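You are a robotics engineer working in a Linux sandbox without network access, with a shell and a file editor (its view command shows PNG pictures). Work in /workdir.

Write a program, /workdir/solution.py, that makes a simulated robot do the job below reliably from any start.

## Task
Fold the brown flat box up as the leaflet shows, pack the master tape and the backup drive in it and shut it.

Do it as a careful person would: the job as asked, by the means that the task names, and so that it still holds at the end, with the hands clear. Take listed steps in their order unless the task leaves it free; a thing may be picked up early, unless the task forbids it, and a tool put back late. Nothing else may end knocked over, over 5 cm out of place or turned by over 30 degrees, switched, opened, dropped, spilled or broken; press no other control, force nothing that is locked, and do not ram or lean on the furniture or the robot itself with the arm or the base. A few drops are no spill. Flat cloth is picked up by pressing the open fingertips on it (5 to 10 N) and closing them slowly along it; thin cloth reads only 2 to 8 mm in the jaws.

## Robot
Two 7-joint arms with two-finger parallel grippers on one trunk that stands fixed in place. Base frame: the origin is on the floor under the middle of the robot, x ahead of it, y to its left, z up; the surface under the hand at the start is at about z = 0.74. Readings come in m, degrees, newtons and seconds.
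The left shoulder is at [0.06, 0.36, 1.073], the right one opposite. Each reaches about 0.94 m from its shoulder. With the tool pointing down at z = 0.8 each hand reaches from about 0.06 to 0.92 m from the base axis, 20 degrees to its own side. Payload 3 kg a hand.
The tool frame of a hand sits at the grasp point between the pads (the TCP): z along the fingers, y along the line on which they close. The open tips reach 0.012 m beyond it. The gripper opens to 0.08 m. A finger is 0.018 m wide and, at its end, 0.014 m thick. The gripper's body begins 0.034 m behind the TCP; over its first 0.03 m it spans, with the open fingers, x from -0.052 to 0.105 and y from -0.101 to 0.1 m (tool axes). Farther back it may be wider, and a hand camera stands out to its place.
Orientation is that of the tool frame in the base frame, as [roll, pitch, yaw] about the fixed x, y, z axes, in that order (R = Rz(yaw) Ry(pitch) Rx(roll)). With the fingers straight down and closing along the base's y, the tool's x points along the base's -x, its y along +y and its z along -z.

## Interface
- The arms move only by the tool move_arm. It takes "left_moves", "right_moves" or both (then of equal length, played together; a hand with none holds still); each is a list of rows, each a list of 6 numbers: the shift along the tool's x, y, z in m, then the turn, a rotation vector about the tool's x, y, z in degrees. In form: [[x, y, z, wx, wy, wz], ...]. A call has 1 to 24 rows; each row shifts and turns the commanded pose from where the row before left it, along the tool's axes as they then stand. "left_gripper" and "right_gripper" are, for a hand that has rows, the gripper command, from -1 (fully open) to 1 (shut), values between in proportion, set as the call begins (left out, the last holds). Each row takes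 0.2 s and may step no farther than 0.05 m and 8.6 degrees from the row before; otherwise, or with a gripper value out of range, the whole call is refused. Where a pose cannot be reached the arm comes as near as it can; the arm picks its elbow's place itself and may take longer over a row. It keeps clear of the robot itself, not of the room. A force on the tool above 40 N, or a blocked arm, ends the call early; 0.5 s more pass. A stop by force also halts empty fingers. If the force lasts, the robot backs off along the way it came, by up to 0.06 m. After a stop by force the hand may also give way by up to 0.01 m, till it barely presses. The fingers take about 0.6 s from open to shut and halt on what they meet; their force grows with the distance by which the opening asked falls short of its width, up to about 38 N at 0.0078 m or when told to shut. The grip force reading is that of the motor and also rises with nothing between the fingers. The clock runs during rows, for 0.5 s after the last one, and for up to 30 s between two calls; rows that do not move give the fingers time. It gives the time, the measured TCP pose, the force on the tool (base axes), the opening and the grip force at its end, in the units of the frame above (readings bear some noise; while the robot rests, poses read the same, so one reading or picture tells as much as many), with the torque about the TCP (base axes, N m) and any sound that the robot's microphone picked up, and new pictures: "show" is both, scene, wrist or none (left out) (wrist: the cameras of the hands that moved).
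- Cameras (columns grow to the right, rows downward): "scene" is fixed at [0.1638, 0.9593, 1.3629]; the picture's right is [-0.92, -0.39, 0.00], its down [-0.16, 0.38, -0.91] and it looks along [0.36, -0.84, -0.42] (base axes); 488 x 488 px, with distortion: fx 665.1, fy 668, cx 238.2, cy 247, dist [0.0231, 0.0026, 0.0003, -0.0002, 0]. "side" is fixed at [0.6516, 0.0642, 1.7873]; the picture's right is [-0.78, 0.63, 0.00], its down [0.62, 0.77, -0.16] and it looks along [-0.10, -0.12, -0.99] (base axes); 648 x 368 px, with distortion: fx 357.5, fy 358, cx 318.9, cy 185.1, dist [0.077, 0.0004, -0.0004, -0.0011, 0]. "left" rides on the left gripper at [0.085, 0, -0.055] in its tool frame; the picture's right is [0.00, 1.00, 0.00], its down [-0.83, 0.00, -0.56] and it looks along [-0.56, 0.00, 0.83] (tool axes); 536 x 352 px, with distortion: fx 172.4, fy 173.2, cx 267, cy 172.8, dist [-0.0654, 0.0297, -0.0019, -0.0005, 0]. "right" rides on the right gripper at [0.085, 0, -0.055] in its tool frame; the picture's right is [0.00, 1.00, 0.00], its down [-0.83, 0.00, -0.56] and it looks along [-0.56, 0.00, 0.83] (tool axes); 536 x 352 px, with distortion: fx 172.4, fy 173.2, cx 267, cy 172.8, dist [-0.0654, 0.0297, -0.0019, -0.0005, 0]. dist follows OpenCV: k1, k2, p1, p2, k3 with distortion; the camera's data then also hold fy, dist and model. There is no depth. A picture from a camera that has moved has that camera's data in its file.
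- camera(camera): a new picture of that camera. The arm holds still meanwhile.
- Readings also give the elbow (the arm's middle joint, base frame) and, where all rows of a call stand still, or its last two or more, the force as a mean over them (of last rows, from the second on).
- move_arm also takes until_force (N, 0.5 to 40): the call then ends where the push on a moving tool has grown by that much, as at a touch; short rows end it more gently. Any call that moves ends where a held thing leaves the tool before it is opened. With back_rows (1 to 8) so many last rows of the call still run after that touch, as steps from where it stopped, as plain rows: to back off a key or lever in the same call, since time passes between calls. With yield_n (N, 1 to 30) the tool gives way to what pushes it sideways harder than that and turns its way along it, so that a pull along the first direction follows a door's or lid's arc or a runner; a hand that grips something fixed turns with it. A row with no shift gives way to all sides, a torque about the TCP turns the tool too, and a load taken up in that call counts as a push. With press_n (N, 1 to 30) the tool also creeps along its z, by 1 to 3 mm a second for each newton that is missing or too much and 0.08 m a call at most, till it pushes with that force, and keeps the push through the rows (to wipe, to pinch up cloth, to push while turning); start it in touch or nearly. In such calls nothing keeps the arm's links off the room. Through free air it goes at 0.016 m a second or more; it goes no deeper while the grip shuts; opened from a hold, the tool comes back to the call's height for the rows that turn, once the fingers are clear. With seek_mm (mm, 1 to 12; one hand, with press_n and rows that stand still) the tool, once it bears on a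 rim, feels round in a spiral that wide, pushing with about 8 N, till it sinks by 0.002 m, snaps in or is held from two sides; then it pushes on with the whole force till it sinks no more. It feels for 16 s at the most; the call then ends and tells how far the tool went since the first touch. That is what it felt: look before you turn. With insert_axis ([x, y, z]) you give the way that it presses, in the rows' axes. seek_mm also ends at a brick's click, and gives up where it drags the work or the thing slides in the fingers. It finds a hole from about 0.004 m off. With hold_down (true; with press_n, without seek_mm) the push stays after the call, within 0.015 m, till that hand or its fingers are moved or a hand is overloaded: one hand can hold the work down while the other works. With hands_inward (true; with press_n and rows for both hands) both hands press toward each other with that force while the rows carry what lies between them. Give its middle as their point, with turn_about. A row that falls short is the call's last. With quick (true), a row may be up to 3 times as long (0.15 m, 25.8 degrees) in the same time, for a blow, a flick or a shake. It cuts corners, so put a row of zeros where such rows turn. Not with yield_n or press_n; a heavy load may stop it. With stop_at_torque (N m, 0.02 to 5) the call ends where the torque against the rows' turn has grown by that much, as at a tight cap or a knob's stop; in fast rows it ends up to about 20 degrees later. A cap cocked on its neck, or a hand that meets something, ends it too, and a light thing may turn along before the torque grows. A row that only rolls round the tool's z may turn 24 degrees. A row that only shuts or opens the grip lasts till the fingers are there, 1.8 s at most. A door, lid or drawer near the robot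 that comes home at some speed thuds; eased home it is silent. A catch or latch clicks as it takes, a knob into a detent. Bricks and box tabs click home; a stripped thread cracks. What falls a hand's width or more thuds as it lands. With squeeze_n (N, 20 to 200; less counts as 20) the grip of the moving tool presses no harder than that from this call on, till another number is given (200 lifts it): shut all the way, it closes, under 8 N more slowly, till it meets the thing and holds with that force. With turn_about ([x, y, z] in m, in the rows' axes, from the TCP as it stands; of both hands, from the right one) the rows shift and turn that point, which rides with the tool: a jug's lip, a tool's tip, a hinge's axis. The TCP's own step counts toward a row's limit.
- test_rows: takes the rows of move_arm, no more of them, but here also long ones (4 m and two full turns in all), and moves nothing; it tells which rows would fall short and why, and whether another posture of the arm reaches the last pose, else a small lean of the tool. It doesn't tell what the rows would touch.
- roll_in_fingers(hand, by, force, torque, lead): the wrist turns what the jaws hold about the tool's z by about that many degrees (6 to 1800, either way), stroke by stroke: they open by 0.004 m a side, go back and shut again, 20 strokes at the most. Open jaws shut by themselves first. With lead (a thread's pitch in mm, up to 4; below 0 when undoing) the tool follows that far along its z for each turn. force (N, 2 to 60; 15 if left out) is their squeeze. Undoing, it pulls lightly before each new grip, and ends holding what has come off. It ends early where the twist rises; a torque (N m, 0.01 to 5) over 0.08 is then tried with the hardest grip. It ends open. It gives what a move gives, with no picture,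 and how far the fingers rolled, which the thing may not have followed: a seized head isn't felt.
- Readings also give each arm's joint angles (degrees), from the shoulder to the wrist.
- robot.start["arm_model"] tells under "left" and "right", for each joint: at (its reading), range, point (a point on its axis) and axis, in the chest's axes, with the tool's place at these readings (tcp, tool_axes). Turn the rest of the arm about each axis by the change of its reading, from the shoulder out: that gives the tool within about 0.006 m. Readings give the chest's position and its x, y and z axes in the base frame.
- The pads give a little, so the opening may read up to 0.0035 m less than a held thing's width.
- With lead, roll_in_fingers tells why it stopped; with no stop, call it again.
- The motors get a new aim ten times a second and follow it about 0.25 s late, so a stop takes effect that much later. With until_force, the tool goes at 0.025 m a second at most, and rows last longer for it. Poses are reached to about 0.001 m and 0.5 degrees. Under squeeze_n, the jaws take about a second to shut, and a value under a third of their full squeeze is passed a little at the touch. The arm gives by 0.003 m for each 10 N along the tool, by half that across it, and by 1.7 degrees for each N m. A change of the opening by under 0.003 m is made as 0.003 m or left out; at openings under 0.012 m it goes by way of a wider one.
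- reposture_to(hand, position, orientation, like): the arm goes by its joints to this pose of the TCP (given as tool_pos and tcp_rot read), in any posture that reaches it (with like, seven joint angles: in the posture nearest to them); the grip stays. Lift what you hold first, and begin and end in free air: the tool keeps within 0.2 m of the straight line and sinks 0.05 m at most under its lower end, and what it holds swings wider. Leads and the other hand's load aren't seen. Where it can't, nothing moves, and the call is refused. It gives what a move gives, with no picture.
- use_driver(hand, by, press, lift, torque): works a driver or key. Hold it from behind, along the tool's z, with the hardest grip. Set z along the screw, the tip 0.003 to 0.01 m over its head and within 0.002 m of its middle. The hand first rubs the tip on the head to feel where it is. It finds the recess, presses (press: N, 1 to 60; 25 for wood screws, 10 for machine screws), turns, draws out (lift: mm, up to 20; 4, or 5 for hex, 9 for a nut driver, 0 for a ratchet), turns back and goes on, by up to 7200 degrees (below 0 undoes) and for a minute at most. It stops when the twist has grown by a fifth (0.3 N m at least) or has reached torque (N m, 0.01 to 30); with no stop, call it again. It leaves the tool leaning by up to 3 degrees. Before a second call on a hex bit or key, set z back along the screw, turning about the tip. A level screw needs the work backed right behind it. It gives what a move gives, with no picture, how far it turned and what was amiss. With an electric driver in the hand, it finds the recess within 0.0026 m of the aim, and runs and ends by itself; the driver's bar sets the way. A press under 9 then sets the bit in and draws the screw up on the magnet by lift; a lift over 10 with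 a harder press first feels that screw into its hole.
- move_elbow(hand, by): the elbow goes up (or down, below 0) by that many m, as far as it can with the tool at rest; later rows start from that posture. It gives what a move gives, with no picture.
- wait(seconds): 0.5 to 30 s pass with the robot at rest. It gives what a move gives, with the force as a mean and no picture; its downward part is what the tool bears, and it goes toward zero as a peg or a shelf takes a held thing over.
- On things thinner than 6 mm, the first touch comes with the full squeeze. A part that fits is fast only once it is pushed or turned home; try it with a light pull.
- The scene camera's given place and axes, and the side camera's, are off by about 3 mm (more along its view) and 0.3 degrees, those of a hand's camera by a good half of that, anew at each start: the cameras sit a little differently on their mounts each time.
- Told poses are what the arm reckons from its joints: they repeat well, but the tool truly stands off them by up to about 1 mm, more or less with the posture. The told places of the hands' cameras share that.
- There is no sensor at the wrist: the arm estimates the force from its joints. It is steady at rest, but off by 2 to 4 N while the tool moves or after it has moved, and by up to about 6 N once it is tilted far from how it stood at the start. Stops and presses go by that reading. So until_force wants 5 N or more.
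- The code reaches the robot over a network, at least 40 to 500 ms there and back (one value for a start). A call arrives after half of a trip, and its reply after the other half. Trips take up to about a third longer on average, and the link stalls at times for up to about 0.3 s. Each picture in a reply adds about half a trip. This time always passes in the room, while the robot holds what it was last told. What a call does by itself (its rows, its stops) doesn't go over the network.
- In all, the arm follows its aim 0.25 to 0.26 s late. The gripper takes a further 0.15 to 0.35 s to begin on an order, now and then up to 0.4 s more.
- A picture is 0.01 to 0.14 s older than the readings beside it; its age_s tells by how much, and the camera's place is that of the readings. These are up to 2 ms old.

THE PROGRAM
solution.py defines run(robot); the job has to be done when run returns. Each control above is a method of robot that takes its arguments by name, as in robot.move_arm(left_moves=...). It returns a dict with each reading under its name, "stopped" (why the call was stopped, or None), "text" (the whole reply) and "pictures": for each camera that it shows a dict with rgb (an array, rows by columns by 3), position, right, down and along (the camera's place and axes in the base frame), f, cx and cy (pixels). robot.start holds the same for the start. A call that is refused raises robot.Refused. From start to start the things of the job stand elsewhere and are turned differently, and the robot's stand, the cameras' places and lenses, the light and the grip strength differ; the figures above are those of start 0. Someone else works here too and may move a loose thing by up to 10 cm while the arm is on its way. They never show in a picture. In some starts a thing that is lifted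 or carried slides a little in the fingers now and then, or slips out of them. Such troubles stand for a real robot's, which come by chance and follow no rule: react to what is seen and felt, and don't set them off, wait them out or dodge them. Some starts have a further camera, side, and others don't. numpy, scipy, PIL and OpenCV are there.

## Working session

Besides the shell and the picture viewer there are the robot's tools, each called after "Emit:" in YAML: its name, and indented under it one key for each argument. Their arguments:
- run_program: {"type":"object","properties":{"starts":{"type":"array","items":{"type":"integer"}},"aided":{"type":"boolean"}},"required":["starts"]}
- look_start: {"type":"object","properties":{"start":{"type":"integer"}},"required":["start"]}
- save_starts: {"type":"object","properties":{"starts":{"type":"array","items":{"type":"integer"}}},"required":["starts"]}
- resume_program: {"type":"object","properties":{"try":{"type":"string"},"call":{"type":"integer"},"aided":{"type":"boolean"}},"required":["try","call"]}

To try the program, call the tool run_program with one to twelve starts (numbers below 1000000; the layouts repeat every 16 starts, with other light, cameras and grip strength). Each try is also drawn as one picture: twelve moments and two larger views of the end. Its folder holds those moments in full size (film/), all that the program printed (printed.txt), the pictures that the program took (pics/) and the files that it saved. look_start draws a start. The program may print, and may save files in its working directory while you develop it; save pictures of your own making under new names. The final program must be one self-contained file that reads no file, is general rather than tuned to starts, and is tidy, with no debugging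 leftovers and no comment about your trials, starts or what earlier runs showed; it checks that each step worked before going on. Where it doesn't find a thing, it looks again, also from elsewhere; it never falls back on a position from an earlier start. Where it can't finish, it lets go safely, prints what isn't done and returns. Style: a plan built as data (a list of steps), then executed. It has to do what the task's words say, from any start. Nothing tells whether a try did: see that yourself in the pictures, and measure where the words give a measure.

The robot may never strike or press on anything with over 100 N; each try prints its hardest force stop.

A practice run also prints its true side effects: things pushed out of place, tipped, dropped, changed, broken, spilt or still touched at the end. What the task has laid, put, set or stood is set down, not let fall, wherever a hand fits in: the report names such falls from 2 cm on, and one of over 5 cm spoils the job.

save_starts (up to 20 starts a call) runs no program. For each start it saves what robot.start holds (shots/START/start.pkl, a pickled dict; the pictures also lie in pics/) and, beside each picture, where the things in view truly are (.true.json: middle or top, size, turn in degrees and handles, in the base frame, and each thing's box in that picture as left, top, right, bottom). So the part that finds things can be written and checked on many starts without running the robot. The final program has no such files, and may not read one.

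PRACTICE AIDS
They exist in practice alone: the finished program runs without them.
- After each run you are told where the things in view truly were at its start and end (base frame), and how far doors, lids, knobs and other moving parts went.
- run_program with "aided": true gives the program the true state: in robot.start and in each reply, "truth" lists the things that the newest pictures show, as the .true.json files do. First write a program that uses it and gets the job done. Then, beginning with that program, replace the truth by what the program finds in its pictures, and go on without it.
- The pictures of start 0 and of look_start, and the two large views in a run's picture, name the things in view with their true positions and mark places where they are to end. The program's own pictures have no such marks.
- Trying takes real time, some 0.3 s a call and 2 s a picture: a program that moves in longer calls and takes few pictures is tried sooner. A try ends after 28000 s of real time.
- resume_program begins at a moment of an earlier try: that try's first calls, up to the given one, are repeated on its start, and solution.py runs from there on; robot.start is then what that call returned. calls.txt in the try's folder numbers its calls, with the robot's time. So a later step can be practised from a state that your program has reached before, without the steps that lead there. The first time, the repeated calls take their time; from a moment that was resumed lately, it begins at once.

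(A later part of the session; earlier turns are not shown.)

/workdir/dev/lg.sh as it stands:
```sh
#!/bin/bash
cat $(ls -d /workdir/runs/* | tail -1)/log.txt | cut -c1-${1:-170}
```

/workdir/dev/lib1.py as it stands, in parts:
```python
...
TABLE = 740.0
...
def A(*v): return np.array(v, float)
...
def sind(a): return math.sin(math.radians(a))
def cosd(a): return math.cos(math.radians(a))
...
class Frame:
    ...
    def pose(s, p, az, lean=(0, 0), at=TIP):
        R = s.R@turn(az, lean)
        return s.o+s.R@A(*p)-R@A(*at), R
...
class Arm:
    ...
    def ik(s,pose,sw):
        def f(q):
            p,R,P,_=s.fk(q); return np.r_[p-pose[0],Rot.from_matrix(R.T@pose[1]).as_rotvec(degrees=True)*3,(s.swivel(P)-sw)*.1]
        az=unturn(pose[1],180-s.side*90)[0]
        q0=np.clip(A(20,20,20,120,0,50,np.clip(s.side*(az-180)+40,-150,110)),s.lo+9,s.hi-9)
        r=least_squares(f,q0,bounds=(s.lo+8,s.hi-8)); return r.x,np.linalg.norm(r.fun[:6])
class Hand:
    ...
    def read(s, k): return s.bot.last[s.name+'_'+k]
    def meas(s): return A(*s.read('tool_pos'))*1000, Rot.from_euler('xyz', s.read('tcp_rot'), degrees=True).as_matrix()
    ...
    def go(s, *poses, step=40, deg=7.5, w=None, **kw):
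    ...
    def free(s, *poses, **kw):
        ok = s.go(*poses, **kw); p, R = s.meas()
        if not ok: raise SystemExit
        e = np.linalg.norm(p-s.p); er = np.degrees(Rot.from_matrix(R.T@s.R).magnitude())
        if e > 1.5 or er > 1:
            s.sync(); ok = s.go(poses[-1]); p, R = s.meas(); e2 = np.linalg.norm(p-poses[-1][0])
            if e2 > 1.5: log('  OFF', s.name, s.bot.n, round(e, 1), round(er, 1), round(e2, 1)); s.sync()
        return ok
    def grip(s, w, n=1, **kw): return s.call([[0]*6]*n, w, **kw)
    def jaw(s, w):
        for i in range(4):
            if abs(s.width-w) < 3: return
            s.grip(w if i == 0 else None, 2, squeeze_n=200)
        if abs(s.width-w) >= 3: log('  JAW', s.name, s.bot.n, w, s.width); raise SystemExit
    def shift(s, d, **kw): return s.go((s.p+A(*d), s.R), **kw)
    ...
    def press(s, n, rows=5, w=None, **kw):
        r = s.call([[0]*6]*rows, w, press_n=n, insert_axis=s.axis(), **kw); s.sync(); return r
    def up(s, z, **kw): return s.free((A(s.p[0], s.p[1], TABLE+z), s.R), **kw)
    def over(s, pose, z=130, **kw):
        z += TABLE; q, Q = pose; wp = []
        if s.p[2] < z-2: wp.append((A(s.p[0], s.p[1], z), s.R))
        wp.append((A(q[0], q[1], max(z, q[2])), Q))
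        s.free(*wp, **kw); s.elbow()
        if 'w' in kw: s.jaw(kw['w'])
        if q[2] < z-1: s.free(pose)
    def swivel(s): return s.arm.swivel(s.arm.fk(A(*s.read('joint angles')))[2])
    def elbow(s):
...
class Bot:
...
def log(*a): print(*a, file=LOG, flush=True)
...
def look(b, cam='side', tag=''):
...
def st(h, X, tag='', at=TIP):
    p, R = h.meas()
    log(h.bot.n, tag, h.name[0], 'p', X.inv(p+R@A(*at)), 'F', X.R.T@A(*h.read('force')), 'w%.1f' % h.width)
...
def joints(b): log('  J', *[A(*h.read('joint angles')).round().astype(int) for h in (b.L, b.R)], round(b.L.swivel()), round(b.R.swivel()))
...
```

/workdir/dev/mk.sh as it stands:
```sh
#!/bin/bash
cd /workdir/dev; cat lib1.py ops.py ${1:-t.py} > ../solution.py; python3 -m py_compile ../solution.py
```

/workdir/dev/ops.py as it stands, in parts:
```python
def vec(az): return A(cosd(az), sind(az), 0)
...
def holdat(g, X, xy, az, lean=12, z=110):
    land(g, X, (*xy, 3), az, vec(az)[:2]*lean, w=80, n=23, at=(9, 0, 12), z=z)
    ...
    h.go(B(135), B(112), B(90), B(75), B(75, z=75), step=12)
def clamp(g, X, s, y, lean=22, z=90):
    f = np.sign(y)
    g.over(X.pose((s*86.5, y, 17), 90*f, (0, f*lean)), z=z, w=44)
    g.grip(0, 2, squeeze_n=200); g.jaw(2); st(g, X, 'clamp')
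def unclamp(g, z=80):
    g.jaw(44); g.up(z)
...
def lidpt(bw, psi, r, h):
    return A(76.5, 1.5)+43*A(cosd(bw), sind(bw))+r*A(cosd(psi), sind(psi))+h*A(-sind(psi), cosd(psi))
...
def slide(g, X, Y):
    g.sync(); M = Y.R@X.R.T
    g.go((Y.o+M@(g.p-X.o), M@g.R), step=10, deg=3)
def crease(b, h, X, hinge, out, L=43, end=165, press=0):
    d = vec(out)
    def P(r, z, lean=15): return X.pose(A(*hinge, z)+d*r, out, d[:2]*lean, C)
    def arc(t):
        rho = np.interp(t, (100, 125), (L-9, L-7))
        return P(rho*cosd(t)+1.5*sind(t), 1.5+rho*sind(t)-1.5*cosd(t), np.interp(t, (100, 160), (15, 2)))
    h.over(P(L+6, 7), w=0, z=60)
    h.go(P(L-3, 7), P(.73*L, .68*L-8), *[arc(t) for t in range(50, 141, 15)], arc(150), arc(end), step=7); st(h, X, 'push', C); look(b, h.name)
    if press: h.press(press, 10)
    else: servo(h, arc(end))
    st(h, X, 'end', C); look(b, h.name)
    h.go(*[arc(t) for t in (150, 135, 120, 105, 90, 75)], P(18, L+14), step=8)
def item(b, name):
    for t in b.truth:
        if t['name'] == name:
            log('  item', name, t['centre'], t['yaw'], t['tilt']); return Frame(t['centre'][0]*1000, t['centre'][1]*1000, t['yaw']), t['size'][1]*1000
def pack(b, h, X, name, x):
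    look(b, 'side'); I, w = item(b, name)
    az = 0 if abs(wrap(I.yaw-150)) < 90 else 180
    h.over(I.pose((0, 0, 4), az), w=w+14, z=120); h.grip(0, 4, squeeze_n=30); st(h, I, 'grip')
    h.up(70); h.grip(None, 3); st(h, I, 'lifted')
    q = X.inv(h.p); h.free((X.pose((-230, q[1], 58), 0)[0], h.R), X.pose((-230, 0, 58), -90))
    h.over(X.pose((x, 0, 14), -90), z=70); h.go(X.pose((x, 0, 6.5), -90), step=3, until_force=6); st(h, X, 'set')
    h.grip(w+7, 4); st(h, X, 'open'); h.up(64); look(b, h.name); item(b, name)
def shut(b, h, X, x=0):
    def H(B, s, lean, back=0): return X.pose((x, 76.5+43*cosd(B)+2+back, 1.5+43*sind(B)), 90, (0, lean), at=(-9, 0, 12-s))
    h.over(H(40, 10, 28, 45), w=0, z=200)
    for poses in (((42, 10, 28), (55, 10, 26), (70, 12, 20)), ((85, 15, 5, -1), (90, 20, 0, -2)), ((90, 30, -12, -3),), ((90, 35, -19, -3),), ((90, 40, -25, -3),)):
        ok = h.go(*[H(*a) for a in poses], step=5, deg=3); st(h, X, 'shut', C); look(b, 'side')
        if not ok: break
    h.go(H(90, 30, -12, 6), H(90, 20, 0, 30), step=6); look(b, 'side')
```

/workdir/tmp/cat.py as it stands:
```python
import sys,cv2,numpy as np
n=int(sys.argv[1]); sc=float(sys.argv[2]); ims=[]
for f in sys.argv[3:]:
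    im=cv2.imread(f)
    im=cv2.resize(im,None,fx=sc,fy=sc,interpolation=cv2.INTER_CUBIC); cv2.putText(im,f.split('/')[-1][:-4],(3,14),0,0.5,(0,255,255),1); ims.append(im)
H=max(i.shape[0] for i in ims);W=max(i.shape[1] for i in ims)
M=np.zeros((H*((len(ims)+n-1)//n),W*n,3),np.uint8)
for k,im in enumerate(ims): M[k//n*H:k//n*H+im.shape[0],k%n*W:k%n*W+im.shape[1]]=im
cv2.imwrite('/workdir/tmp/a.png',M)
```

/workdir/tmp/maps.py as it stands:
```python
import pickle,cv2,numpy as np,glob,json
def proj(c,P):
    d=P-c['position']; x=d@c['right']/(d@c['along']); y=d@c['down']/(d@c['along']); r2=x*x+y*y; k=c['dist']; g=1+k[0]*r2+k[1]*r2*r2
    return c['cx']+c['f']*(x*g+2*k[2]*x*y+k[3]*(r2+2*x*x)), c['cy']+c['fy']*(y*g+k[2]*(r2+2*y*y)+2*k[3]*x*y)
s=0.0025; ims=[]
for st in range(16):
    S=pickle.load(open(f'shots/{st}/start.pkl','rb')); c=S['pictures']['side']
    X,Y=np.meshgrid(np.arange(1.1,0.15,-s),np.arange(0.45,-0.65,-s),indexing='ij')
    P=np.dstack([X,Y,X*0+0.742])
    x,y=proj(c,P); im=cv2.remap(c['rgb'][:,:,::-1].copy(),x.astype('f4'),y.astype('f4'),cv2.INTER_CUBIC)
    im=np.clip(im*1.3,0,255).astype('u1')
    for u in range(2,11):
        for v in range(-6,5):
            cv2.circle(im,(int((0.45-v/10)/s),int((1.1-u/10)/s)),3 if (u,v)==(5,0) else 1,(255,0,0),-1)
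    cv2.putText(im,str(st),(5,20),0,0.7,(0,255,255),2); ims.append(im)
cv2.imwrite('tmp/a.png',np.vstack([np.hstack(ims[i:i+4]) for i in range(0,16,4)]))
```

View /workdir/tmp/a.png

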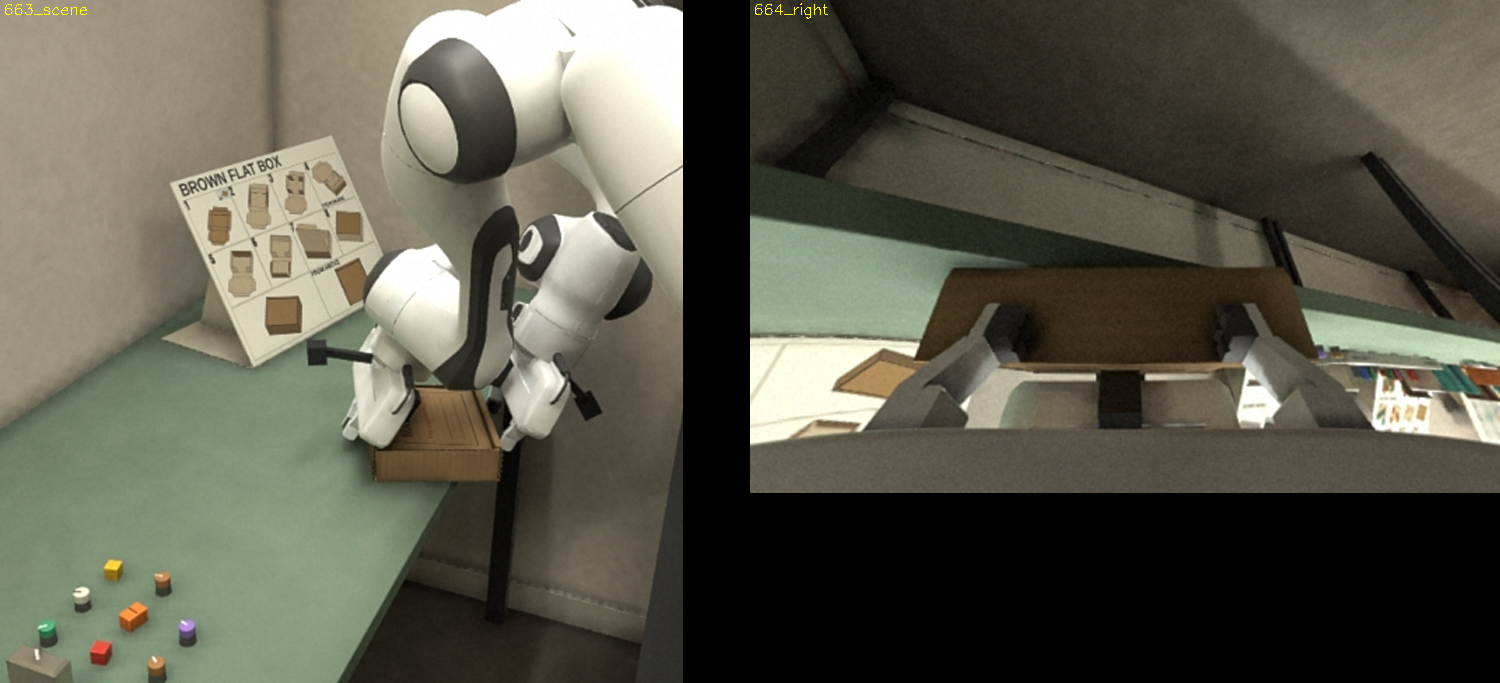

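```bash
cd /workdir/dev; python3 - <<'E'
s=open('ops.py').read()
i=s.index('def crease'); j=s.index('def item')
s=s[:i]+'''def crease(b, h, X, hinge, out, L=43, end=165, press=0):
    d = vec(out)
    def P(r, z, lean=15): return X.pose(A(*hinge, z)+d*r, out, d[:2]*lean, C)
    def arc(t):
        rho = np.interp(t, (100, 125), (L-9, L-7))
        return P(rho*cosd(t)+1.5*sind(t), 1.5+rho*sind(t)-1.5*cosd(t), np.interp(t, (100, 160), (15, 2)))
    h.over(P(L+6, 7), w=0, z=60)
    h.go(P(L-3, 7), P(.73*L, .68*L-8), *[arc(t) for t in range(50, end-5, 15)], arc(end), step=7); st(h, X, 'push', C)
    if press: h.press(press, 10)
    st(h, X, 'end', C); look(b, h.name)
    back = min(75, .56*end-18)
    h.go(*[arc(t) for t in np.arange(end-15, back, -15)], arc(back), P(L*cosd(back)+8, L+14), step=8)
def raise_lid(b, h, X, r=70, x=-80.5):
    def G(bw, lid): return X.pose((x, *lidpt(bw, bw+lid, r, 20)), 90, (0, -(bw+lid)*.48), at=(0, 0, 0))
    h.over(G(0, 0), w=36, z=110); h.grip(0, 3, squeeze_n=20); h.jaw(2)
    for path in (((2, 10), (5, 22), (10, 35), (18, 45), (30, 47), (45, 45)), ((58, 38), (70, 30), (80, 23), (88, 17)), ((75, 29), (60, 44), (45, 60)), ((44, 45), (42, 30))):
        h.go(*[G(*a) for a in path], step=12); st(h, X, 'lift'); look(b, 'side')
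    h.jaw(36); h.shift(h.R[:, 2]*-45); look(b, 'side')
'''+s[j:]
s=s.replace("""def clamp(g, X, s, y, lean=22, z=90):
    f = np.sign(y)
    g.over(X.pose((s*86.5, y, 17), 90*f""","""def clamp(g, X, s, y, lean=22, z=90, low=17):
    f = np.sign(y)
    g.over(X.pose((s*86.5, y, low), 90*f""")
open('ops.py','w').write(s)
E
cat > t.py <<'E'
def run(robot):
    b = Bot(robot); L, R = b.L, b.R
    X = look(b, 'left')
    L.over(X.pose((-40, 290, 110), 90), z=110)
    crease(b, L, X, (-40, 262.5), 90, L=34, end=118); R.up(110); X = look(b, 'left'); log('== LF', b.n)
    L.over(X.pose((-130, 190, 110), 180), z=110)
    holdat(R, X, (55, 190), 0); crease(b, L, X, (-82.3, 190), 180, L=33.7, press=14); R.over(X.pose((120, 185, 70), 0), z=70); X = look(b, 'left'); log('== LW', b.n)
    holdat(L, X, (-55, 190), 180, z=70); crease(b, R, X, (82.3, 185), 0, L=33.7, press=14); L.up(70); X = look(b, 'right'); log('== RW', b.n)
    L.over(X.pose((-80, 190, 110), 90), z=110)
    clamp(R, X, 1, -38, lean=30, low=25)
    raise_lid(b, L, X); log('== lifted', b.n)
E
./mk.sh
```

```text
(no output)
```

Emit:
resume_program:
  try: "046_start0"
  call: 414
  aided: true

```text
start 0: the program ran to its end; ended at 659 s after 64 calls; force stops 0; side effects: masters box right side is still touched; picture: runs/057_start0/film.png
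truly, at the start (base frame, m): brown flat box middle [0.578, -0.058, 0.741], turned -84.0 degrees; master tape middle [0.588, 0.163, 0.748], turned -59.0 degrees; brown flat box inside top [0.58, -0.058, 0.743], turned -84.0 degrees; backup drive middle [0.759, 0.183, 0.749], turned 74.0 degrees; brown strip knob middle [0.618, 0.326, 0.749], turned -80.0 degrees; orange fader cap middle [0.618, 0.378, 0.748], turned -105.0 degrees; yellow key cap middle [0.678, 0.326, 0.747], turned -78.0 degrees; purple strip knob middle [0.558, 0.378, 0.749], turned -110.0 degrees; white strip knob middle [0.678, 0.378, 0.749], turned -65.0 degrees; red key cap middle [0.618, 0.43, 0.747], turned -78.0 degrees; brown strip knob middle [0.558, 0.43, 0.749], turned -125.0 degrees; green strip knob middle [0.678, 0.43, 0.749], turned -45.0 degrees; brown flat box right side middle [0.59, -0.166, 0.741], turned to 0.0 degrees (shut 90.0, open 0.0); brown flat box right back ear middle [0.687, -0.154, 0.741], turned to 0.0 degrees (shut 90.0, open 0.0); brown flat box right front ear middle [0.49, -0.177, 0.741], turned to -0.0 degrees (shut 90.0, open 0.0); brown flat box back wall middle [0.676, -0.047, 0.741], turned to -0.0 degrees (shut 90.0, open 0.0)
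truly, at the end (base frame, m): brown flat box middle [0.41, -0.029, 0.742], turned -90.0 degrees; master tape middle [0.588, 0.163, 0.748], turned -59.0 degrees; brown flat box inside top [0.412, -0.029, 0.743], turned -90.0 degrees; backup drive middle [0.759, 0.183, 0.749], turned 74.0 degrees; brown flat box right side middle [0.41, -0.116, 0.763], turned to 90.0 degrees (shut 90.0, open 0.0); brown flat box left lid wing middle [0.55, 0.052, 0.838], turned to 90.8 degrees (shut 90.0, open 0.0); brown flat box inner wall middle [0.34, -0.029, 0.764], turned to 92.1 degrees (shut 90.0, open 0.0); brown flat box wall top middle [0.337, -0.03, 0.785], turned to 86.9 degrees (shut 90.0, open 0.0); brown flat box front wall middle [0.333, -0.029, 0.763], turned to 89.3 degrees (shut 90.0, open 0.0); brown flat box lid middle [0.562, -0.03, 0.826], turned to 20.2 degrees (shut 90.0, open 0.0); brown flat box left back ear middle [0.486, 0.033, 0.764], turned to 83.5 degrees (shut 90.0, open 0.0); brown flat box right back ear middle [0.485, -0.092, 0.763], turned to 85.2 degrees (shut 90.0, open 0.0); brown flat box lid flap middle [0.595, -0.03, 0.901], turned to 58.0 degrees (shut 90.0, open 0.0); brown flat box left side middle [0.41, 0.057, 0.763], turned to 88.9 degrees (shut 90.0, open 0.0); brown flat box back wall middle [0.504, -0.03, 0.754], turned to 35.6 degrees (shut 90.0, open 0.0); brown flat box right lid wing middle [0.55, -0.11, 0.838], turned to 95.7 degrees (shut 90.0, open 0.0)
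truly, parts that move: brown flat box right side turns from 90 (shut) to 0 (open) degrees: 0 at the start, 0 to 90.9 on the way, 90 at the end; brown flat box right back ear turns from 90 (shut) to 0 (open) degrees: 0 at the start, 0 to 90.2 on the way, 85.2 at the end; brown flat box right front ear turns from 90 (shut) to 0 (open) degrees: -0 at the start, -0 to -0 on the way, -0 at the end; brown flat box back wall turns from 90 (shut) to 0 (open) degrees: -0 at the start, -0.3 to 90.6 on the way, 35.6 at the end; brown flat box left back ear turns from 90 (shut) to 0 (open) degrees: 79.1 at the start, 79.1 to 90.1 on the way, 83.5 at the end; brown flat box lid turns from 90 (shut) to 0 (open) degrees: 0.1 at the start, -0.2 to 50.7 on the way, 20.2 at the end; brown flat box left lid wing turns from 90 (shut) to 0 (open) degrees: 78.4 at the start, 78.4 to 172 on the way, 90.8 at the end; brown flat box right lid wing turns from 90 (shut) to 0 (open) degrees: 78.5 at the start, 78.5 to 172 on the way, 95.7 at the end
```

```bash
/workdir/dev/lg.sh 220
```

```text
LOOK 1  box 410 -29 y-90 t0 LBE=79 RBE=84 LW=78 RW=78 LF=20 LS=91 RS=91 IW=91 WT=88 FW=89
6 push l p [-40.8 252.5  26.1] F [-0.3  4.9  0.3] w0.0
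6 end l p [-40.8 252.5  26.1] F [-0.3  4.9  0.3] w0.0
LOOK 7  box 410 -29 y-90 t0 LF=117 LBE=79 RBE=84 LID=2 LW=78 RW=78 LS=91 RS=91 IW=91 WT=88 FW=89
LOOK 11  box 410 -29 y-90 t0 LF=58 LBE=79 RBE=84 LW=78 RW=78 LS=91 RS=91 WT=88 IW=91 FW=89
== LF 11
  ELB left 13 27 -> 45 0.0 [ 0.1  0.2 -0.1]
20 land r p [ 54.1 190.7   3.1] F [ 4.5 -6.8 22.5] w80.1
23 push l p [-57.8 189.9  11.8] F [-4.4  0.8  4.6] w0.0
24 end l p [-56.3 190.    6.2] F [-1.3 -1.6 12.6] w0.0
LOOK 25  box 410 -29 y-90 t0 LW=172 RW=78 LF=58 LBE=79 RBE=84 LS=91 RS=91 IW=91 WT=88 FW=89
LOOK 28  box 410 -29 y-90 t0 LW=96 RW=78 LBE=79 RBE=84 LF=58 LS=91 RS=91 IW=91
== LW 28
35 land l p [-54.4 189.    2.2] F [-5.1 -4.8 22. ] w79.8
39 push r p [ 57.2 186.   10.9] F [1.6 1.2 2.1] w0.0
40 end r p [ 56.2 186.1   6.6] F [ 2.2 -0.6 14.5] w0.0
LOOK 41  box 410 -29 y-90 t0 RW=172 LW=96 LF=58 RBE=84 LBE=79 RS=91 LS=91 IW=91 WT=88 FW=89
LOOK 44  box 410 -29 y-90 t0 RW=96 LW=96 LF=58 LBE=79 RBE=84 RS=91 LS=91 IW=91 WT=88 FW=89
== RW 44
50 clamp r p [ 87.  -38.5  25. ] F [ 0.7 -1.  -1.2] w2.4
54 lift l p [-82.8  97.5  94.1] F [-3.   6.5  3.6] w2.8
LOOK 55  box 406 -30 y-89 t0 LW=89 RS=91 LID=37 LBE=85 IW=92 WT=87 FW=89 LF=58 BW=46 RBE=87 LS=89 RW=96
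56 lift l p [-82.6  53.  102.6] F [-6.5  7.5 12.3] w2.8
LOOK 57  box 406 -30 y-89 t0 LW=90 RS=91 LID=5 IW=92 WT=87 LBE=90 FW=89 LS=89 LF=58 RBE=90 BW=91 RW=96
58 lift l p [-82.8  82.8  89.8] F [-5.2  5.6 13.5] w2.8
LOOK 59  box 406 -30 y-89 t0 LW=90 RS=91 LBE=85 LID=51 IW=92 WT=87 FW=89 LS=89 BW=45 LF=58 RBE=87 RW=96
60 lift l p [-79.1 115.4  92.9] F [ 1.  -5.5 -0.8] w2.8
LOOK 61  box 414 -30 y-91 t1 LW=91 RS=90 LID=36 LBE=84 IW=92 WT=87 FW=89 LF=58 BW=40 RBE=86 LS=89 RW=96
LOOK 64  box 410 -29 y-90 t0 RS=90 LW=91 IW=92 WT=87 FW=89 LID=20 LBE=84 RBE=85 LF=58 LS=89 BW=36 RW=96
== lifted 64
```

```bash
cd /workdir/dev; python3 - <<'E'
s=open('ops.py').read()
i=s.index('def shut')
s=s[:i]+'''def shut(b, h, g, X, x=0):
    def H(B, s, lean, back=0): return X.pose((x, 76.5+43*cosd(B)+2+back, 1.5+43*sind(B)), 90, (0, lean), at=(-9, 0, 12-s))
    def G(y, z): return X.pose((0, y, z), -90, (0, -38), at=C)
    def rep(t): st(h, X, t, C); st(g, X, t, C); look(b, 'side')
    g.over(G(-90, 30), w=60, z=110); g.go(G(-78.5, 30), step=4)
    h.over(H(36, 10, 28, 105), w=0, z=200); log('== ready', b.n)
    h.go(H(36, 10, 28, 10), step=15); h.go(*[H(*a) for a in ((42, 10, 28), (55, 10, 26), (70, 12, 20), (85, 15, 5, -1), (90, 20, 0, -2), (90, 32, -15, -3))], step=5, deg=3); rep('ajar'); log('== ajar', b.n)
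    g.go(G(-96, 30), G(-96, 72), step=10); rep('up')
    g.go(G(-82, 72), G(-76, 67.5), G(-69, 63.5), G(-62.5, 62.5), step=3); rep('tuck')
    h.go(H(90, 35, -19, -3), step=2, deg=1); rep('in')
    g.go(G(-85, 66), G(-110, 80), step=6); rep('off')
    h.go(H(90, 41, -27, -3), step=2, deg=1.5); rep('home'); log('== home', b.n)
    h.go(H(90, 35, -19, -3), H(90, 30, -12, 6), H(90, 20, 0, 30), step=4); rep('free')
    h.up(150); b.r.wait(seconds=20); look(b, 'side')
'''
open('ops.py','w').write(s)
E
cat > t.py <<'E'
def run(robot):
    b = Bot(robot); L, R = b.L, b.R
    X = look(b, 'side'); L.up(210)
    slide(R, X, Frame(440, -50, -68)); unclamp(R, 100); R.over(X.pose((230, 0, 150), -90)); X = look(b, 'side')
    L.over(X.pose((-230, 60, 210), -90), z=210)
    pack(b, L, X, 'master tape', -26)
    L.jaw(0); L.go(X.pose((22, 0, 64), -90), X.pose((22, 0, 8), -90)); L.go(X.pose((-1.5, 0, 8), -90), step=5); L.go(X.pose((5, 0, 8), -90), X.pose((5, 0, 64), -90))
    L.go(X.pose((-230, 0, 100), -90))
    pack(b, L, X, 'backup drive', 31); X = look(b, 'left'); item(b, 'master tape'); log('== packed', b.n)
    L.go(X.pose((-230, 0, 120), -90)); L.up(210)
    shut(b, L, R, X)
E
./mk.sh
```

```text
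(no output)
```

Emit:
resume_program:
  try: "057_start0"
  call: 478
  aided: true

```text
start 0: the program ran to its end; ended at 668 s after 6 calls; force stops 0; side effects: none; picture: runs/058_start0/film.png
truly, at the start (base frame, m): brown flat box middle [0.578, -0.058, 0.741], turned -84.0 degrees; master tape middle [0.588, 0.163, 0.748], turned -59.0 degrees; brown flat box inside top [0.58, -0.058, 0.743], turned -84.0 degrees; backup drive middle [0.759, 0.183, 0.749], turned 74.0 degrees; brown strip knob middle [0.618, 0.326, 0.749], turned -80.0 degrees; orange fader cap middle [0.618, 0.378, 0.748], turned -105.0 degrees; yellow key cap middle [0.678, 0.326, 0.747], turned -78.0 degrees; purple strip knob middle [0.558, 0.378, 0.749], turned -110.0 degrees; white strip knob middle [0.678, 0.378, 0.749], turned -65.0 degrees; red key cap middle [0.618, 0.43, 0.747], turned -78.0 degrees; brown strip knob middle [0.558, 0.43, 0.749], turned -125.0 degrees; green strip knob middle [0.678, 0.43, 0.749], turned -45.0 degrees; brown flat box right side middle [0.59, -0.166, 0.741], turned to 0.0 degrees (shut 90.0, open 0.0); brown flat box right back ear middle [0.687, -0.154, 0.741], turned to 0.0 degrees (shut 90.0, open 0.0); brown flat box right front ear middle [0.49, -0.177, 0.741], turned to -0.0 degrees (shut 90.0, open 0.0); brown flat box back wall middle [0.676, -0.047, 0.741], turned to -0.0 degrees (shut 90.0, open 0.0)
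truly, at the end (base frame, m): brown flat box middle [0.441, -0.05, 0.741], turned -68.0 degrees; master tape middle [0.588, 0.163, 0.748], turned -59.0 degrees; brown flat box inside top [0.442, -0.049, 0.743], turned -68.0 degrees; backup drive middle [0.759, 0.183, 0.749], turned 74.0 degrees; brown flat box left lid wing middle [0.541, 0.078, 0.837], turned to 90.8 degrees (shut 90.0, open 0.0); brown flat box lid flap middle [0.613, 0.019, 0.9], turned to 58.0 degrees (shut 90.0, open 0.0); brown flat box right side middle [0.473, -0.13, 0.763], turned to 90.0 degrees (shut 90.0, open 0.0); brown flat box wall top middle [0.372, -0.077, 0.785], turned to 86.9 degrees (shut 90.0, open 0.0); brown flat box lid middle [0.582, 0.007, 0.825], turned to 20.1 degrees (shut 90.0, open 0.0); brown flat box inner wall middle [0.376, -0.076, 0.764], turned to 92.1 degrees (shut 90.0, open 0.0); brown flat box front wall middle [0.369, -0.078, 0.763], turned to 89.3 degrees (shut 90.0, open 0.0); brown flat box left back ear middle [0.488, 0.037, 0.763], turned to 83.5 degrees (shut 90.0, open 0.0); brown flat box right back ear middle [0.533, -0.079, 0.763], turned to 85.2 degrees (shut 90.0, open 0.0); brown flat box right lid wing middle [0.601, -0.072, 0.837], turned to 95.7 degrees (shut 90.0, open 0.0); brown flat box left side middle [0.408, 0.031, 0.763], turned to 88.9 degrees (shut 90.0, open 0.0); brown flat box back wall middle [0.528, -0.015, 0.754], turned to 35.3 degrees (shut 90.0, open 0.0)
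truly, parts that move: brown flat box right side turns from 90 (shut) to 0 (open) degrees: 0 at the start, 0 to 90.9 on the way, 90 at the end; brown flat box right back ear turns from 90 (shut) to 0 (open) degrees: 0 at the start, 0 to 90.2 on the way, 85.2 at the end; brown flat box right front ear turns from 90 (shut) to 0 (open) degrees: -0 at the start, -0 to -0 on the way, -0 at the end; brown flat box back wall turns from 90 (shut) to 0 (open) degrees: -0 at the start, -0.3 to 90.6 on the way, 35.3 at the end; brown flat box left back ear turns from 90 (shut) to 0 (open) degrees: 79.1 at the start, 79.1 to 90.1 on the way, 83.5 at the end; brown flat box lid turns from 90 (shut) to 0 (open) degrees: 0.1 at the start, -0.2 to 50.7 on the way, 20.1 at the end; brown flat box left lid wing turns from 90 (shut) to 0 (open) degrees: 78.4 at the start, 78.4 to 172 on the way, 90.8 at the end; brown flat box right lid wing turns from 90 (shut) to 0 (open) degrees: 78.5 at the start, 78.5 to 172 on the way, 95.7 at the end
```

```bash
/workdir/dev/lg.sh 220
```

```text
LOOK 1  box 410 -29 y-90 t0 RS=90 LW=91 IW=92 WT=87 FW=89 LID=20 LBE=84 RBE=85 LF=58 LS=89 BW=36 RW=96
  STOP right 6 stopped in row 5 (right hand): the arm was blocked (forearm on something outside); the commanded pose is now the measured one
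```

```bash
cd /workdir; d=$(ls -d runs/* | tail -1); python3 tmp/cat.py 3 1 $d/film/0[1]*.png $d/film/06*.png $d/film/11*.png; cat dev/kin.py
```

```text
import pickle,sys
exec(open('lib1.py').read().replace("open('log.txt', 'w')","sys.stdout"))
from scipy.optimize import least_squares
S=pickle.load(open('../shots/0/start.pkl','rb'))
class Arm:
    def __init__(s,start,name):
        m=start['arm_model'][name]; C=A(*start['chest axes']).T; c=A(*start['chest position'])
        s.at=A(*m['at']); s.lo,s.hi=A(*m['range']).T
        s.pt=(A(*m['point'])@C.T+c)*1000; s.ax=A(*m['axis'])@C.T; s.ax/=np.linalg.norm(s.ax,axis=1)[:,None]
        s.tcp=(C@A(*m['tcp'])+c)*1000; s.R0=C@A(*m['tool_axes']).T; s.side=1 if name=='left' else -1
    def fk(s,q):
        R=np.eye(3); t=np.zeros(3); P=[];Ax=[]
        for Q,p,a in zip(Rot.from_rotvec(s.ax*(q-s.at)[:,None],degrees=True).as_matrix(),s.pt,s.ax):
            P.append(R@p+t); Ax.append(R@a); t=t+R@(p-Q@p); R=R@Q
        return R@s.tcp+t,R@s.R0,P,Ax
    def swivel(s,P):
        u=P[5]-P[0]; u/=np.linalg.norm(u); n=np.cross((0,0,1),u); n/=np.linalg.norm(n); e=P[3]-P[0]
        return s.side*math.degrees(math.atan2(e@n,e@np.cross(u,n)))
    def ik(s,pose,sw):
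        def f(q):
            p,R,P,_=s.fk(q); return np.r_[p-pose[0],Rot.from_matrix(R.T@pose[1]).as_rotvec(degrees=True)*3,(s.swivel(P)-sw)*.1]
        az=unturn(pose[1],180-s.side*90)[0]
        q0=np.clip(A(20,20,20,120,0,50,np.clip(s.side*(az-180)+40,-150,110)),s.lo+9,s.hi-9)
        r=least_squares(f,q0,bounds=(s.lo+8,s.hi-8)); return r.x,np.linalg.norm(r.fun[:6])
    def balls(s,q):
        p,R,P,Ax=s.fk(q); W=P[5]; a6=Ax[5]; f=-Ax[4] if s.side>0 else Ax[4]; B=[]
        def seg(a,b,r,n=5): B.extend([np.r_[a+(b-a)*u,r] for u in np.linspace(0,1,n)])
        seg(P[3]-Ax[3]*50,P[3]+Ax[3]*50,62); seg(W-f*330,W-f*230,58); seg(W-f*220+a6*40,W-f*100+a6*90,35); seg(W-f*100+a6*90,W+a6*85,45)
        seg(W+a6*60,W-a6*5,50); seg(p-R[:,2]*270,p-R[:,2]*130,46); seg(W,p-R[:,2]*210,48)
        for z in(55,88): seg(p-R[:,2]*z-R[:,1]*80,p-R[:,2]*z+R[:,1]*80,26,9)
        seg(p+R@A(30,0,-70),p+R@A(92,0,-67),17); seg(p+R@A(-38,0,-60),p+R@A(-38,0,-72),18,2)
        return A(*B)
def dist(a,b): return (np.linalg.norm(a[:,None,:3]-b[None,:,:3],axis=2)-a[:,None,3]-b[None,:,3]).min()
L,R=Arm(S,'left'),Arm(S,'right')
if __name__=='__main__':
    ql,qr=A(23,27,16,137,-21,19,59),A(57,38,-27,123,65,31,-116)
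    print(L.fk(ql)[0],R.fk(qr)[0],L.swivel(L.fk(ql)[2]),R.swivel(R.fk(qr)[2]),'dist',dist(L.balls(ql),R.balls(qr)))
    for X in (Frame(513,-48,-90),Frame(400,-130,-90),Frame(480,-230,-90)):
      print(X.o)
      H=lambda x,y,l=14: X.pose((x,y,3),0 if x>0 else 180,(np.sign(x)*l,0),(9,0,12))
      cases={'LFE':(X.pose((-85,-60,22),-90),H(58,22)),'LBE':(X.pose((-85,50,22),-90),H(58,-22)),'RFE':(H(-58,160),X.pose((85,-60,22),-90)),'RBE':(H(-58,160),X.pose((85,70,22),-90)),
        'LS':(X.pose((-62,0,23),180,(-23,0),(-9,0,12)),H(30,0)),'RS':(H(-30,0),X.pose((62,0,23),0,(23,0),(-9,0,12))),
        'ch0':(H(-58,90),X.pose((45,-176,13),0,(0,-22))),'ch1':(H(-58,90),X.pose((45,-90,65),0,(0,-35))),'ch2':(H(-58,90),X.pose((45,-65,12),0))}
      for k,(pl,pr) in cases.items():
        o=[]
        for sw in (10,35,50,65):
            (ql,el),(qr,er)=L.ik(pl,sw),R.ik(pr,sw); o.append('%d:%4.0f%s'%(sw,dist(L.balls(ql),R.balls(qr)),'!' if el+er>1 else ' '))
            if sw==50: j=(ql.round().astype(int),qr.round().astype(int),R.fk(qr)[2][3].round())
        print(k,*o,*j)
```

View /workdir/tmp/a.png

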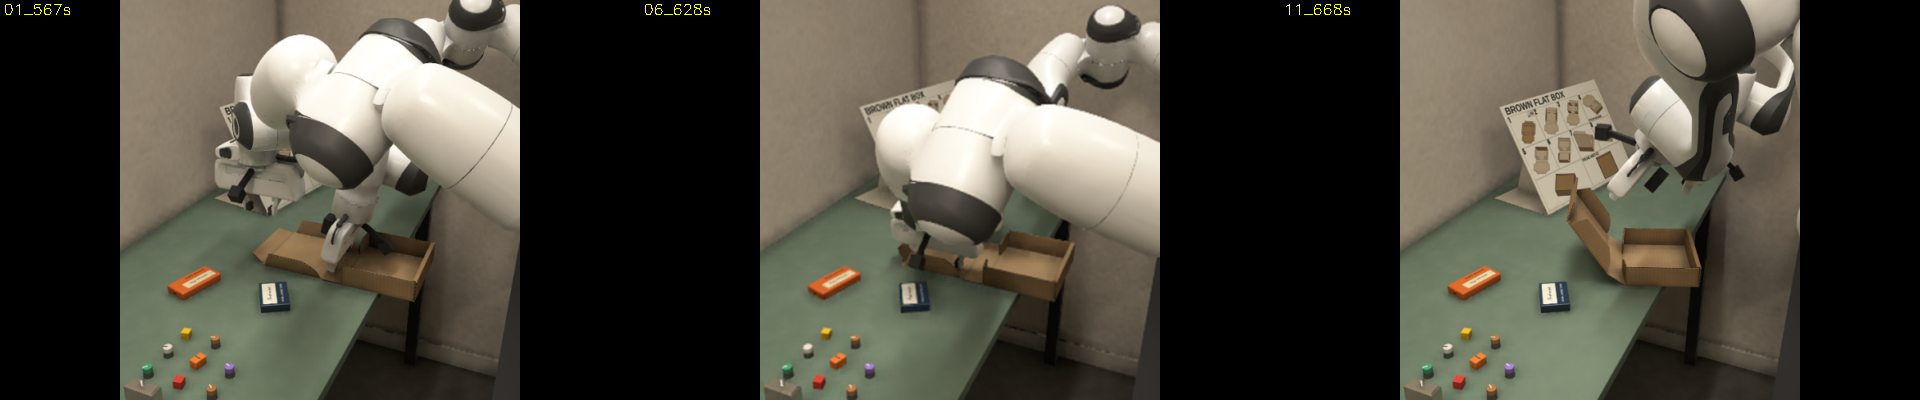

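```bash
cd /workdir; cat > tmp/maps2.py <<'E'
import pickle,cv2,numpy as np
exec(open('tmp/maps.py').read().split('s=0.0025')[0])
s=0.005; ims=[]
for st in range(16):
    S=pickle.load(open(f'shots/{st}/start.pkl','rb')); c=S['pictures']['side']
    X,Y=np.meshgrid(np.arange(1.1,0.1,-s),np.arange(0.8,-1.2,-s),indexing='ij')
    P=np.dstack([X,Y,X*0+0.742])
    x,y=proj(c,P); im=cv2.remap(c['rgb'][:,:,::-1].copy(),x.astype('f4'),y.astype('f4'),cv2.INTER_CUBIC)
    im=np.clip(im*1.3,0,255).astype('u1')
    for u in range(2,11):
        for v in range(-11,8):
            cv2.circle(im,(int((0.8-v/10)/s),int((1.1-u/10)/s)),2 if v%5==0 and u==5 else 0,(255,0,0),-1)
    cv2.putText(im,str(st),(5,20),0,0.7,(0,255,255),2); ims.append(im)
cv2.imwrite('tmp/a.png',np.vstack([np.hstack(ims[i:i+4]) for i in range(0,16,4)]))
E
python3 tmp/maps2.py
```

```text
(no output)
```

View /workdir/tmp/a.png

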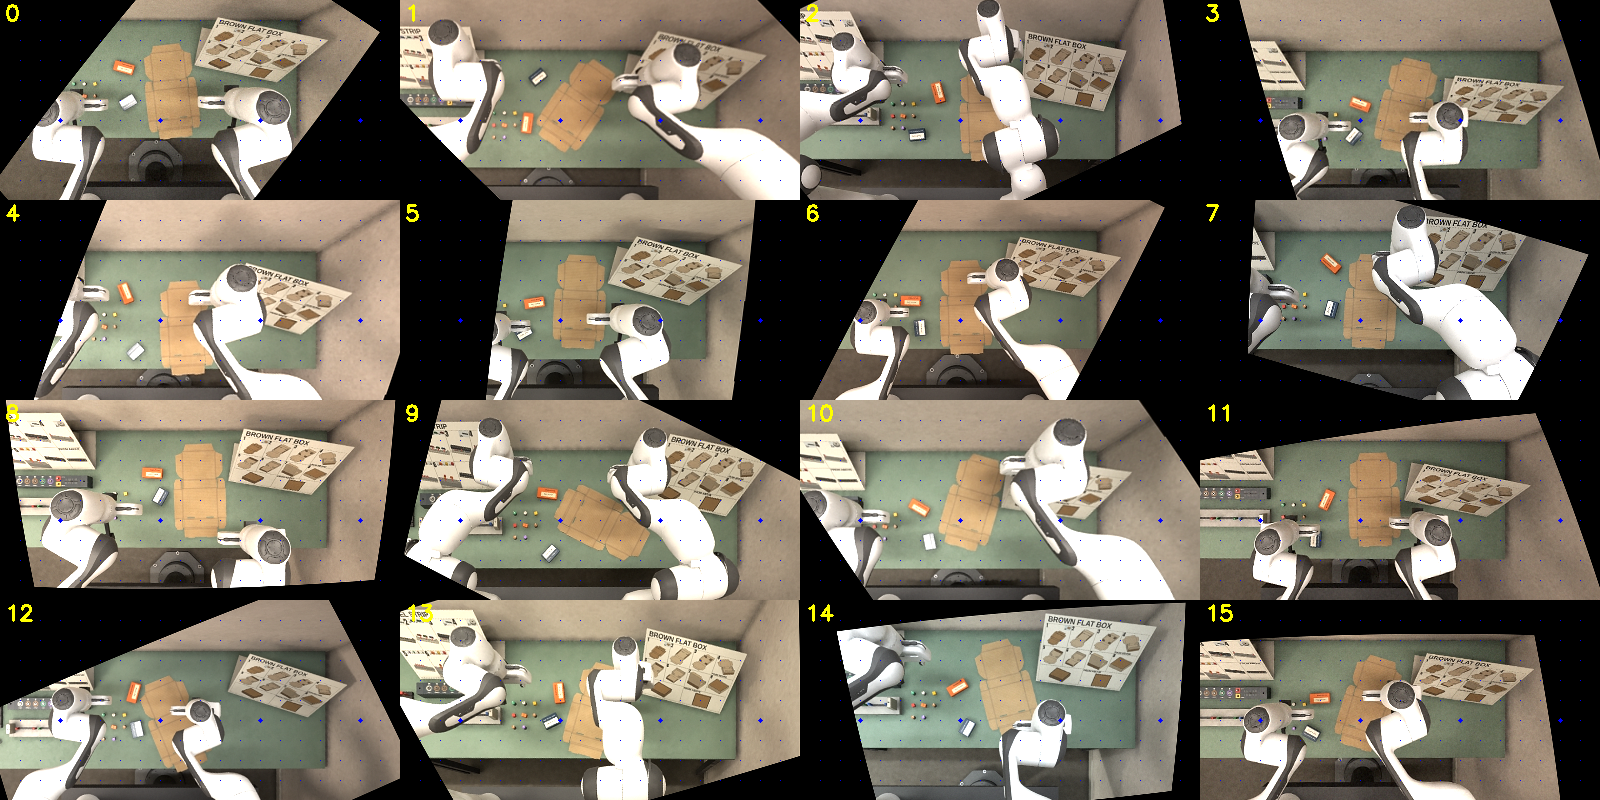

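```bash
cd /workdir/dev; python3 - <<'E'
s=open('lib1.py').read()
s=s.replace("""    def swivel(s): return s.arm""","""    def fly(s, pose, z=130, sw=42, w=None):
        z += TABLE; q, Q = pose
        if s.p[2] < z-2: s.free((A(s.p[0], s.p[1], z), s.R))
        top = A(q[0], q[1], max(z, q[2])); j, e = s.arm.ik((top, Q), sw); t0 = s.bot.last['time_s']
        try: s.bot.last = s.bot.r.reposture_to(hand=s.name, position=list(top/1000), orientation=list(Rot.from_matrix(Q).as_euler('xyz', degrees=True)), like=list(j)); s.bot.n += 1
        except s.bot.r.Refused: log('  FLY refused', s.name, j); joints(s.bot); s.free((top, Q))
        s.p, s.R = top, Q
        log('  FLY', s.name, s.bot.n, '%.1fs' % (s.bot.last['time_s']-t0), round(s.swivel()), round(e, 1), s.meas()[0]-s.p, j.round(), A(*s.read('elbow'))*1000, s.bot.last['stopped'])
        if w is not None: s.jaw(w)
        if q[2] < z-1: s.free(pose)
    def swivel(s): return s.arm""")
open('lib1.py','w').write(s)
s=open('t.py').read()
s=s.replace("R.over(X.pose((230, 0, 150), -90))","R.fly(X.pose((200, -60, 150), -90))").replace("L.over(X.pose((-230, 60, 210), -90), z=210)","L.fly(X.pose((-230, 60, 210), -90), z=210)")
open('t.py','w').write(s)
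s=open('ops.py').read()
s=s.replace("g.over(G(-90, 30), w=60, z=110)","g.fly(G(-90, 30), w=60, z=110)").replace("h.over(H(36, 10, 28, 105), w=0, z=200)","h.fly(H(36, 10, 28, 105), w=0, z=200)")
open('ops.py','w').write(s)
E
./mk.sh
```

```text
(no output)
```

Emit:
resume_program:
  try: "057_start0"
  call: 478
  aided: true

```text
start 0: the program ran to its end; ended at 740 s after 50 calls; force stops 1, the hardest at 41 N; side effects: masters box front is still touched; masters box flap is still touched; picture: runs/059_start0/film.png
truly, at the start (base frame, m): brown flat box middle [0.578, -0.058, 0.741], turned -84.0 degrees; master tape middle [0.588, 0.163, 0.748], turned -59.0 degrees; brown flat box inside top [0.58, -0.058, 0.743], turned -84.0 degrees; backup drive middle [0.759, 0.183, 0.749], turned 74.0 degrees; brown strip knob middle [0.618, 0.326, 0.749], turned -80.0 degrees; orange fader cap middle [0.618, 0.378, 0.748], turned -105.0 degrees; yellow key cap middle [0.678, 0.326, 0.747], turned -78.0 degrees; purple strip knob middle [0.558, 0.378, 0.749], turned -110.0 degrees; white strip knob middle [0.678, 0.378, 0.749], turned -65.0 degrees; red key cap middle [0.618, 0.43, 0.747], turned -78.0 degrees; brown strip knob middle [0.558, 0.43, 0.749], turned -125.0 degrees; green strip knob middle [0.678, 0.43, 0.749], turned -45.0 degrees; brown flat box right side middle [0.59, -0.166, 0.741], turned to 0.0 degrees (shut 90.0, open 0.0); brown flat box right back ear middle [0.687, -0.154, 0.741], turned to 0.0 degrees (shut 90.0, open 0.0); brown flat box right front ear middle [0.49, -0.177, 0.741], turned to -0.0 degrees (shut 90.0, open 0.0); brown flat box back wall middle [0.676, -0.047, 0.741], turned to -0.0 degrees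 (shut 90.0, open 0.0)
truly, at the end (base frame, m): brown flat box middle [0.442, -0.069, 0.741], turned -75.0 degrees; master tape middle [0.431, -0.027, 0.751], turned 15.0 degrees; brown flat box inside top [0.444, -0.069, 0.743], turned -75.0 degrees; backup drive middle [0.453, -0.098, 0.752], turned -166.0 degrees; brown flat box front wall middle [0.368, -0.089, 0.763], turned to 89.3 degrees (shut 90.0, open 0.0); brown flat box wall top middle [0.371, -0.088, 0.785], turned to 85.8 degrees (shut 90.0, open 0.0); brown flat box inner wall middle [0.375, -0.087, 0.764], turned to 93.2 degrees (shut 90.0, open 0.0); brown flat box lid flap middle [0.683, -0.006, 0.792], turned to 106.9 degrees (shut 90.0, open 0.0); brown flat box left lid wing middle [0.602, 0.06, 0.776], turned to 80.8 degrees (shut 90.0, open 0.0); brown flat box lid middle [0.625, -0.021, 0.759], turned to 14.1 degrees (shut 90.0, open 0.0); brown flat box left side middle [0.42, 0.015, 0.763], turned to 89.0 degrees (shut 90.0, open 0.0); brown flat box right side middle [0.464, -0.153, 0.763], turned to 89.9 degrees (shut 90.0, open 0.0); brown flat box right lid wing middle [0.644, -0.099, 0.776], turned to 95.7 degrees (shut 90.0, open 0.0); brown flat box back wall middle [0.537, -0.044, 0.742], turned to 0.3 degrees (shut 90.0, open 0.0); brown flat box left back ear middle [0.501, 0.011, 0.763], turned to 79.5 degrees (shut 90.0, open 0.0); brown flat box right back ear middle [0.531, -0.11, 0.763], turned to 84.7 degrees (shut 90.0, open 0.0)
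truly, parts that move: brown flat box right side turns from 90 (shut) to 0 (open) degrees: 0 at the start, 0 to 90 on the way, 89.9 at the end; brown flat box right back ear turns from 90 (shut) to 0 (open) degrees: 0 at the start, 0 to 85.2 on the way, 84.7 at the end; brown flat box right front ear turns from 90 (shut) to 0 (open) degrees: -0 at the start, -0 to -0 on the way, -0 at the end; brown flat box back wall turns from 90 (shut) to 0 (open) degrees: -0 at the start, -0 to 35.6 on the way, 0.3 at the end; brown flat box left lid wing turns from 90 (shut) to 0 (open) degrees: 90.8 at the start, 80.8 to 90.8 on the way, 80.8 at the end; brown flat box inner wall turns from 90 (shut) to 0 (open) degrees: 92.1 at the start, 92.1 to 93.2 on the way, 93.2 at the end; brown flat box wall top turns from 90 (shut) to 0 (open) degrees: 86.9 at the start, 85.8 to 86.9 on the way, 85.8 at the end; brown flat box front wall turns from 90 (shut) to 0 (open) degrees: 89.3 at the start, 89.3 to 90 on the way, 89.3 at the end
```

```bash
/workdir/dev/lg.sh 220
```

```text
LOOK 1  box 410 -29 y-90 t0 RS=90 LW=91 IW=92 WT=87 FW=89 LID=20 LBE=84 RBE=85 LF=58 LS=89 BW=36 RW=96
  FLY right 7 2.2s 42 0.0 [ 0.3 -0.7 -0.4] [-98.  45. 110. 166. -58.  51.  64.] [ 108.  -572.9 1315.9] None
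LOOK 8  box 440 -51 y-68 t0 LW=91 LF=58 LID=20 LBE=84 WT=87 RW=96 FW=89 IW=92 LS=89 RS=90 BW=35 RBE=85
  FLY left 9 4.6s 42 0.0 [-0.1 -0.2  0.2] [-86.  43. 111. 152. -49.  59.  85.] [ 149.   550.  1323.8] None
LOOK 10  box 440 -51 y-68 t0 WT=87 FW=89 IW=92 RS=90 LW=91 LS=89 LBE=84 LF=58 RBE=85 LID=20 RW=96 BW=35
  item master tape [0.588, 0.163, 0.748] -59.0 0
13 grip l p [-0.7  0.1  3.7] F [-0.3  0.2  2.1] w55.3
15 lifted l p [-0.3 -0.2 57.8] F [-0.9 -0.  -0.1] w55.3
19 set l p [-26.   -0.    7.1] F [0.5 0.2 4.1] w55.3
20 open l p [-26.3   0.    5.8] F [0.1 0.4 1.8] w63.3
LOOK 22  box 440 -51 y-68 t0 LS=89 WT=87 IW=92 FW=89 LBE=84 BW=35 RS=90 RBE=85 LW=91 LID=20 RW=96 LF=58
  item master tape [0.431, -0.027, 0.751] 22.0 0
LOOK 28  box 440 -51 y-68 t0 LS=89 WT=87 LBE=84 LW=91 FW=89 IW=92 RS=90 BW=35 RBE=85 LID=20 LF=58 RW=96
  item backup drive [0.759, 0.183, 0.749] 74.0 0
31 grip l p [0.5 0.3 3.3] F [-0.6 -0.2  1.3] w49.7
33 lifted l p [ 0.4  0.6 57.6] F [ 0.6 -0.2 -1.3] w49.7
37 set l p [31.1  0.3  6.5] F [-0.5 -1.2  2.2] w49.7
38 open l p [31.   0.3  6.5] F [-0.4 -1.2  2.6] w56.7
LOOK 40  box 441 -52 y-68 t0 RS=90 WT=87 IW=92 RBE=85 FW=89 BW=35 LS=89 LBE=84 RW=96 LID=20 LW=91 LF=58
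  item backup drive [0.454, -0.08, 0.752] -158.0 0
LOOK 41  box 441 -52 y-68 t0 RS=90 WT=87 IW=92 RBE=85 FW=89 BW=35 LS=89 LBE=84 RW=96 LID=20 LW=91 LF=58
  item master tape [0.424, -0.012, 0.751] 22.0 0
== packed 41
  FLY right 44 2.6s 51 0.1 [ 0.3  0.2 -0.4] [ -56.   50.   84.  164. -130.   55.  111.] [ 269.  -520.1 1266.1] None
  FLY left 48 5.9s 41 0.0 [ 0.2 -0.1 -0.2] [ -10.   56.   53.   72.  -19.   85. -120.] [ 356.8  343.9 1207. ] None
  STOP left 50 stopped in row 5 (left hand): the force on the tool passed its limit at 41 N (the readings are from after the stop); the commanded pose is now the mea
```

```bash
cd /workdir; d=$(ls -d runs/* | tail -1); ls $d/film; tail -9 $d/calls.txt; python3 - <<E
import cv2,glob
fs=sorted(glob.glob('$d/film/*.png'))[-4:]
import numpy as np
cv2.imwrite('tmp/a.png',np.hstack([cv2.imread(f)[:,120:520] for f in fs]))
E
```

```text
00_659s.png
01_659s.png
02_695s.png
03_695s.png
04_695s.png
05_695s.png
06_737s.png
07_737s.png
08_737s.png
09_737s.png
10_740s.png
11_740s.png
520 723.0 s move_arm
521 724.0 s move_arm
522 726.6 s reposture_to
523 728.0 s move_arm
524 729.7 s move_arm
525 730.9 s move_arm
526 736.8 s reposture_to
527 738.4 s move_arm
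528 740.0 s move_arm
```

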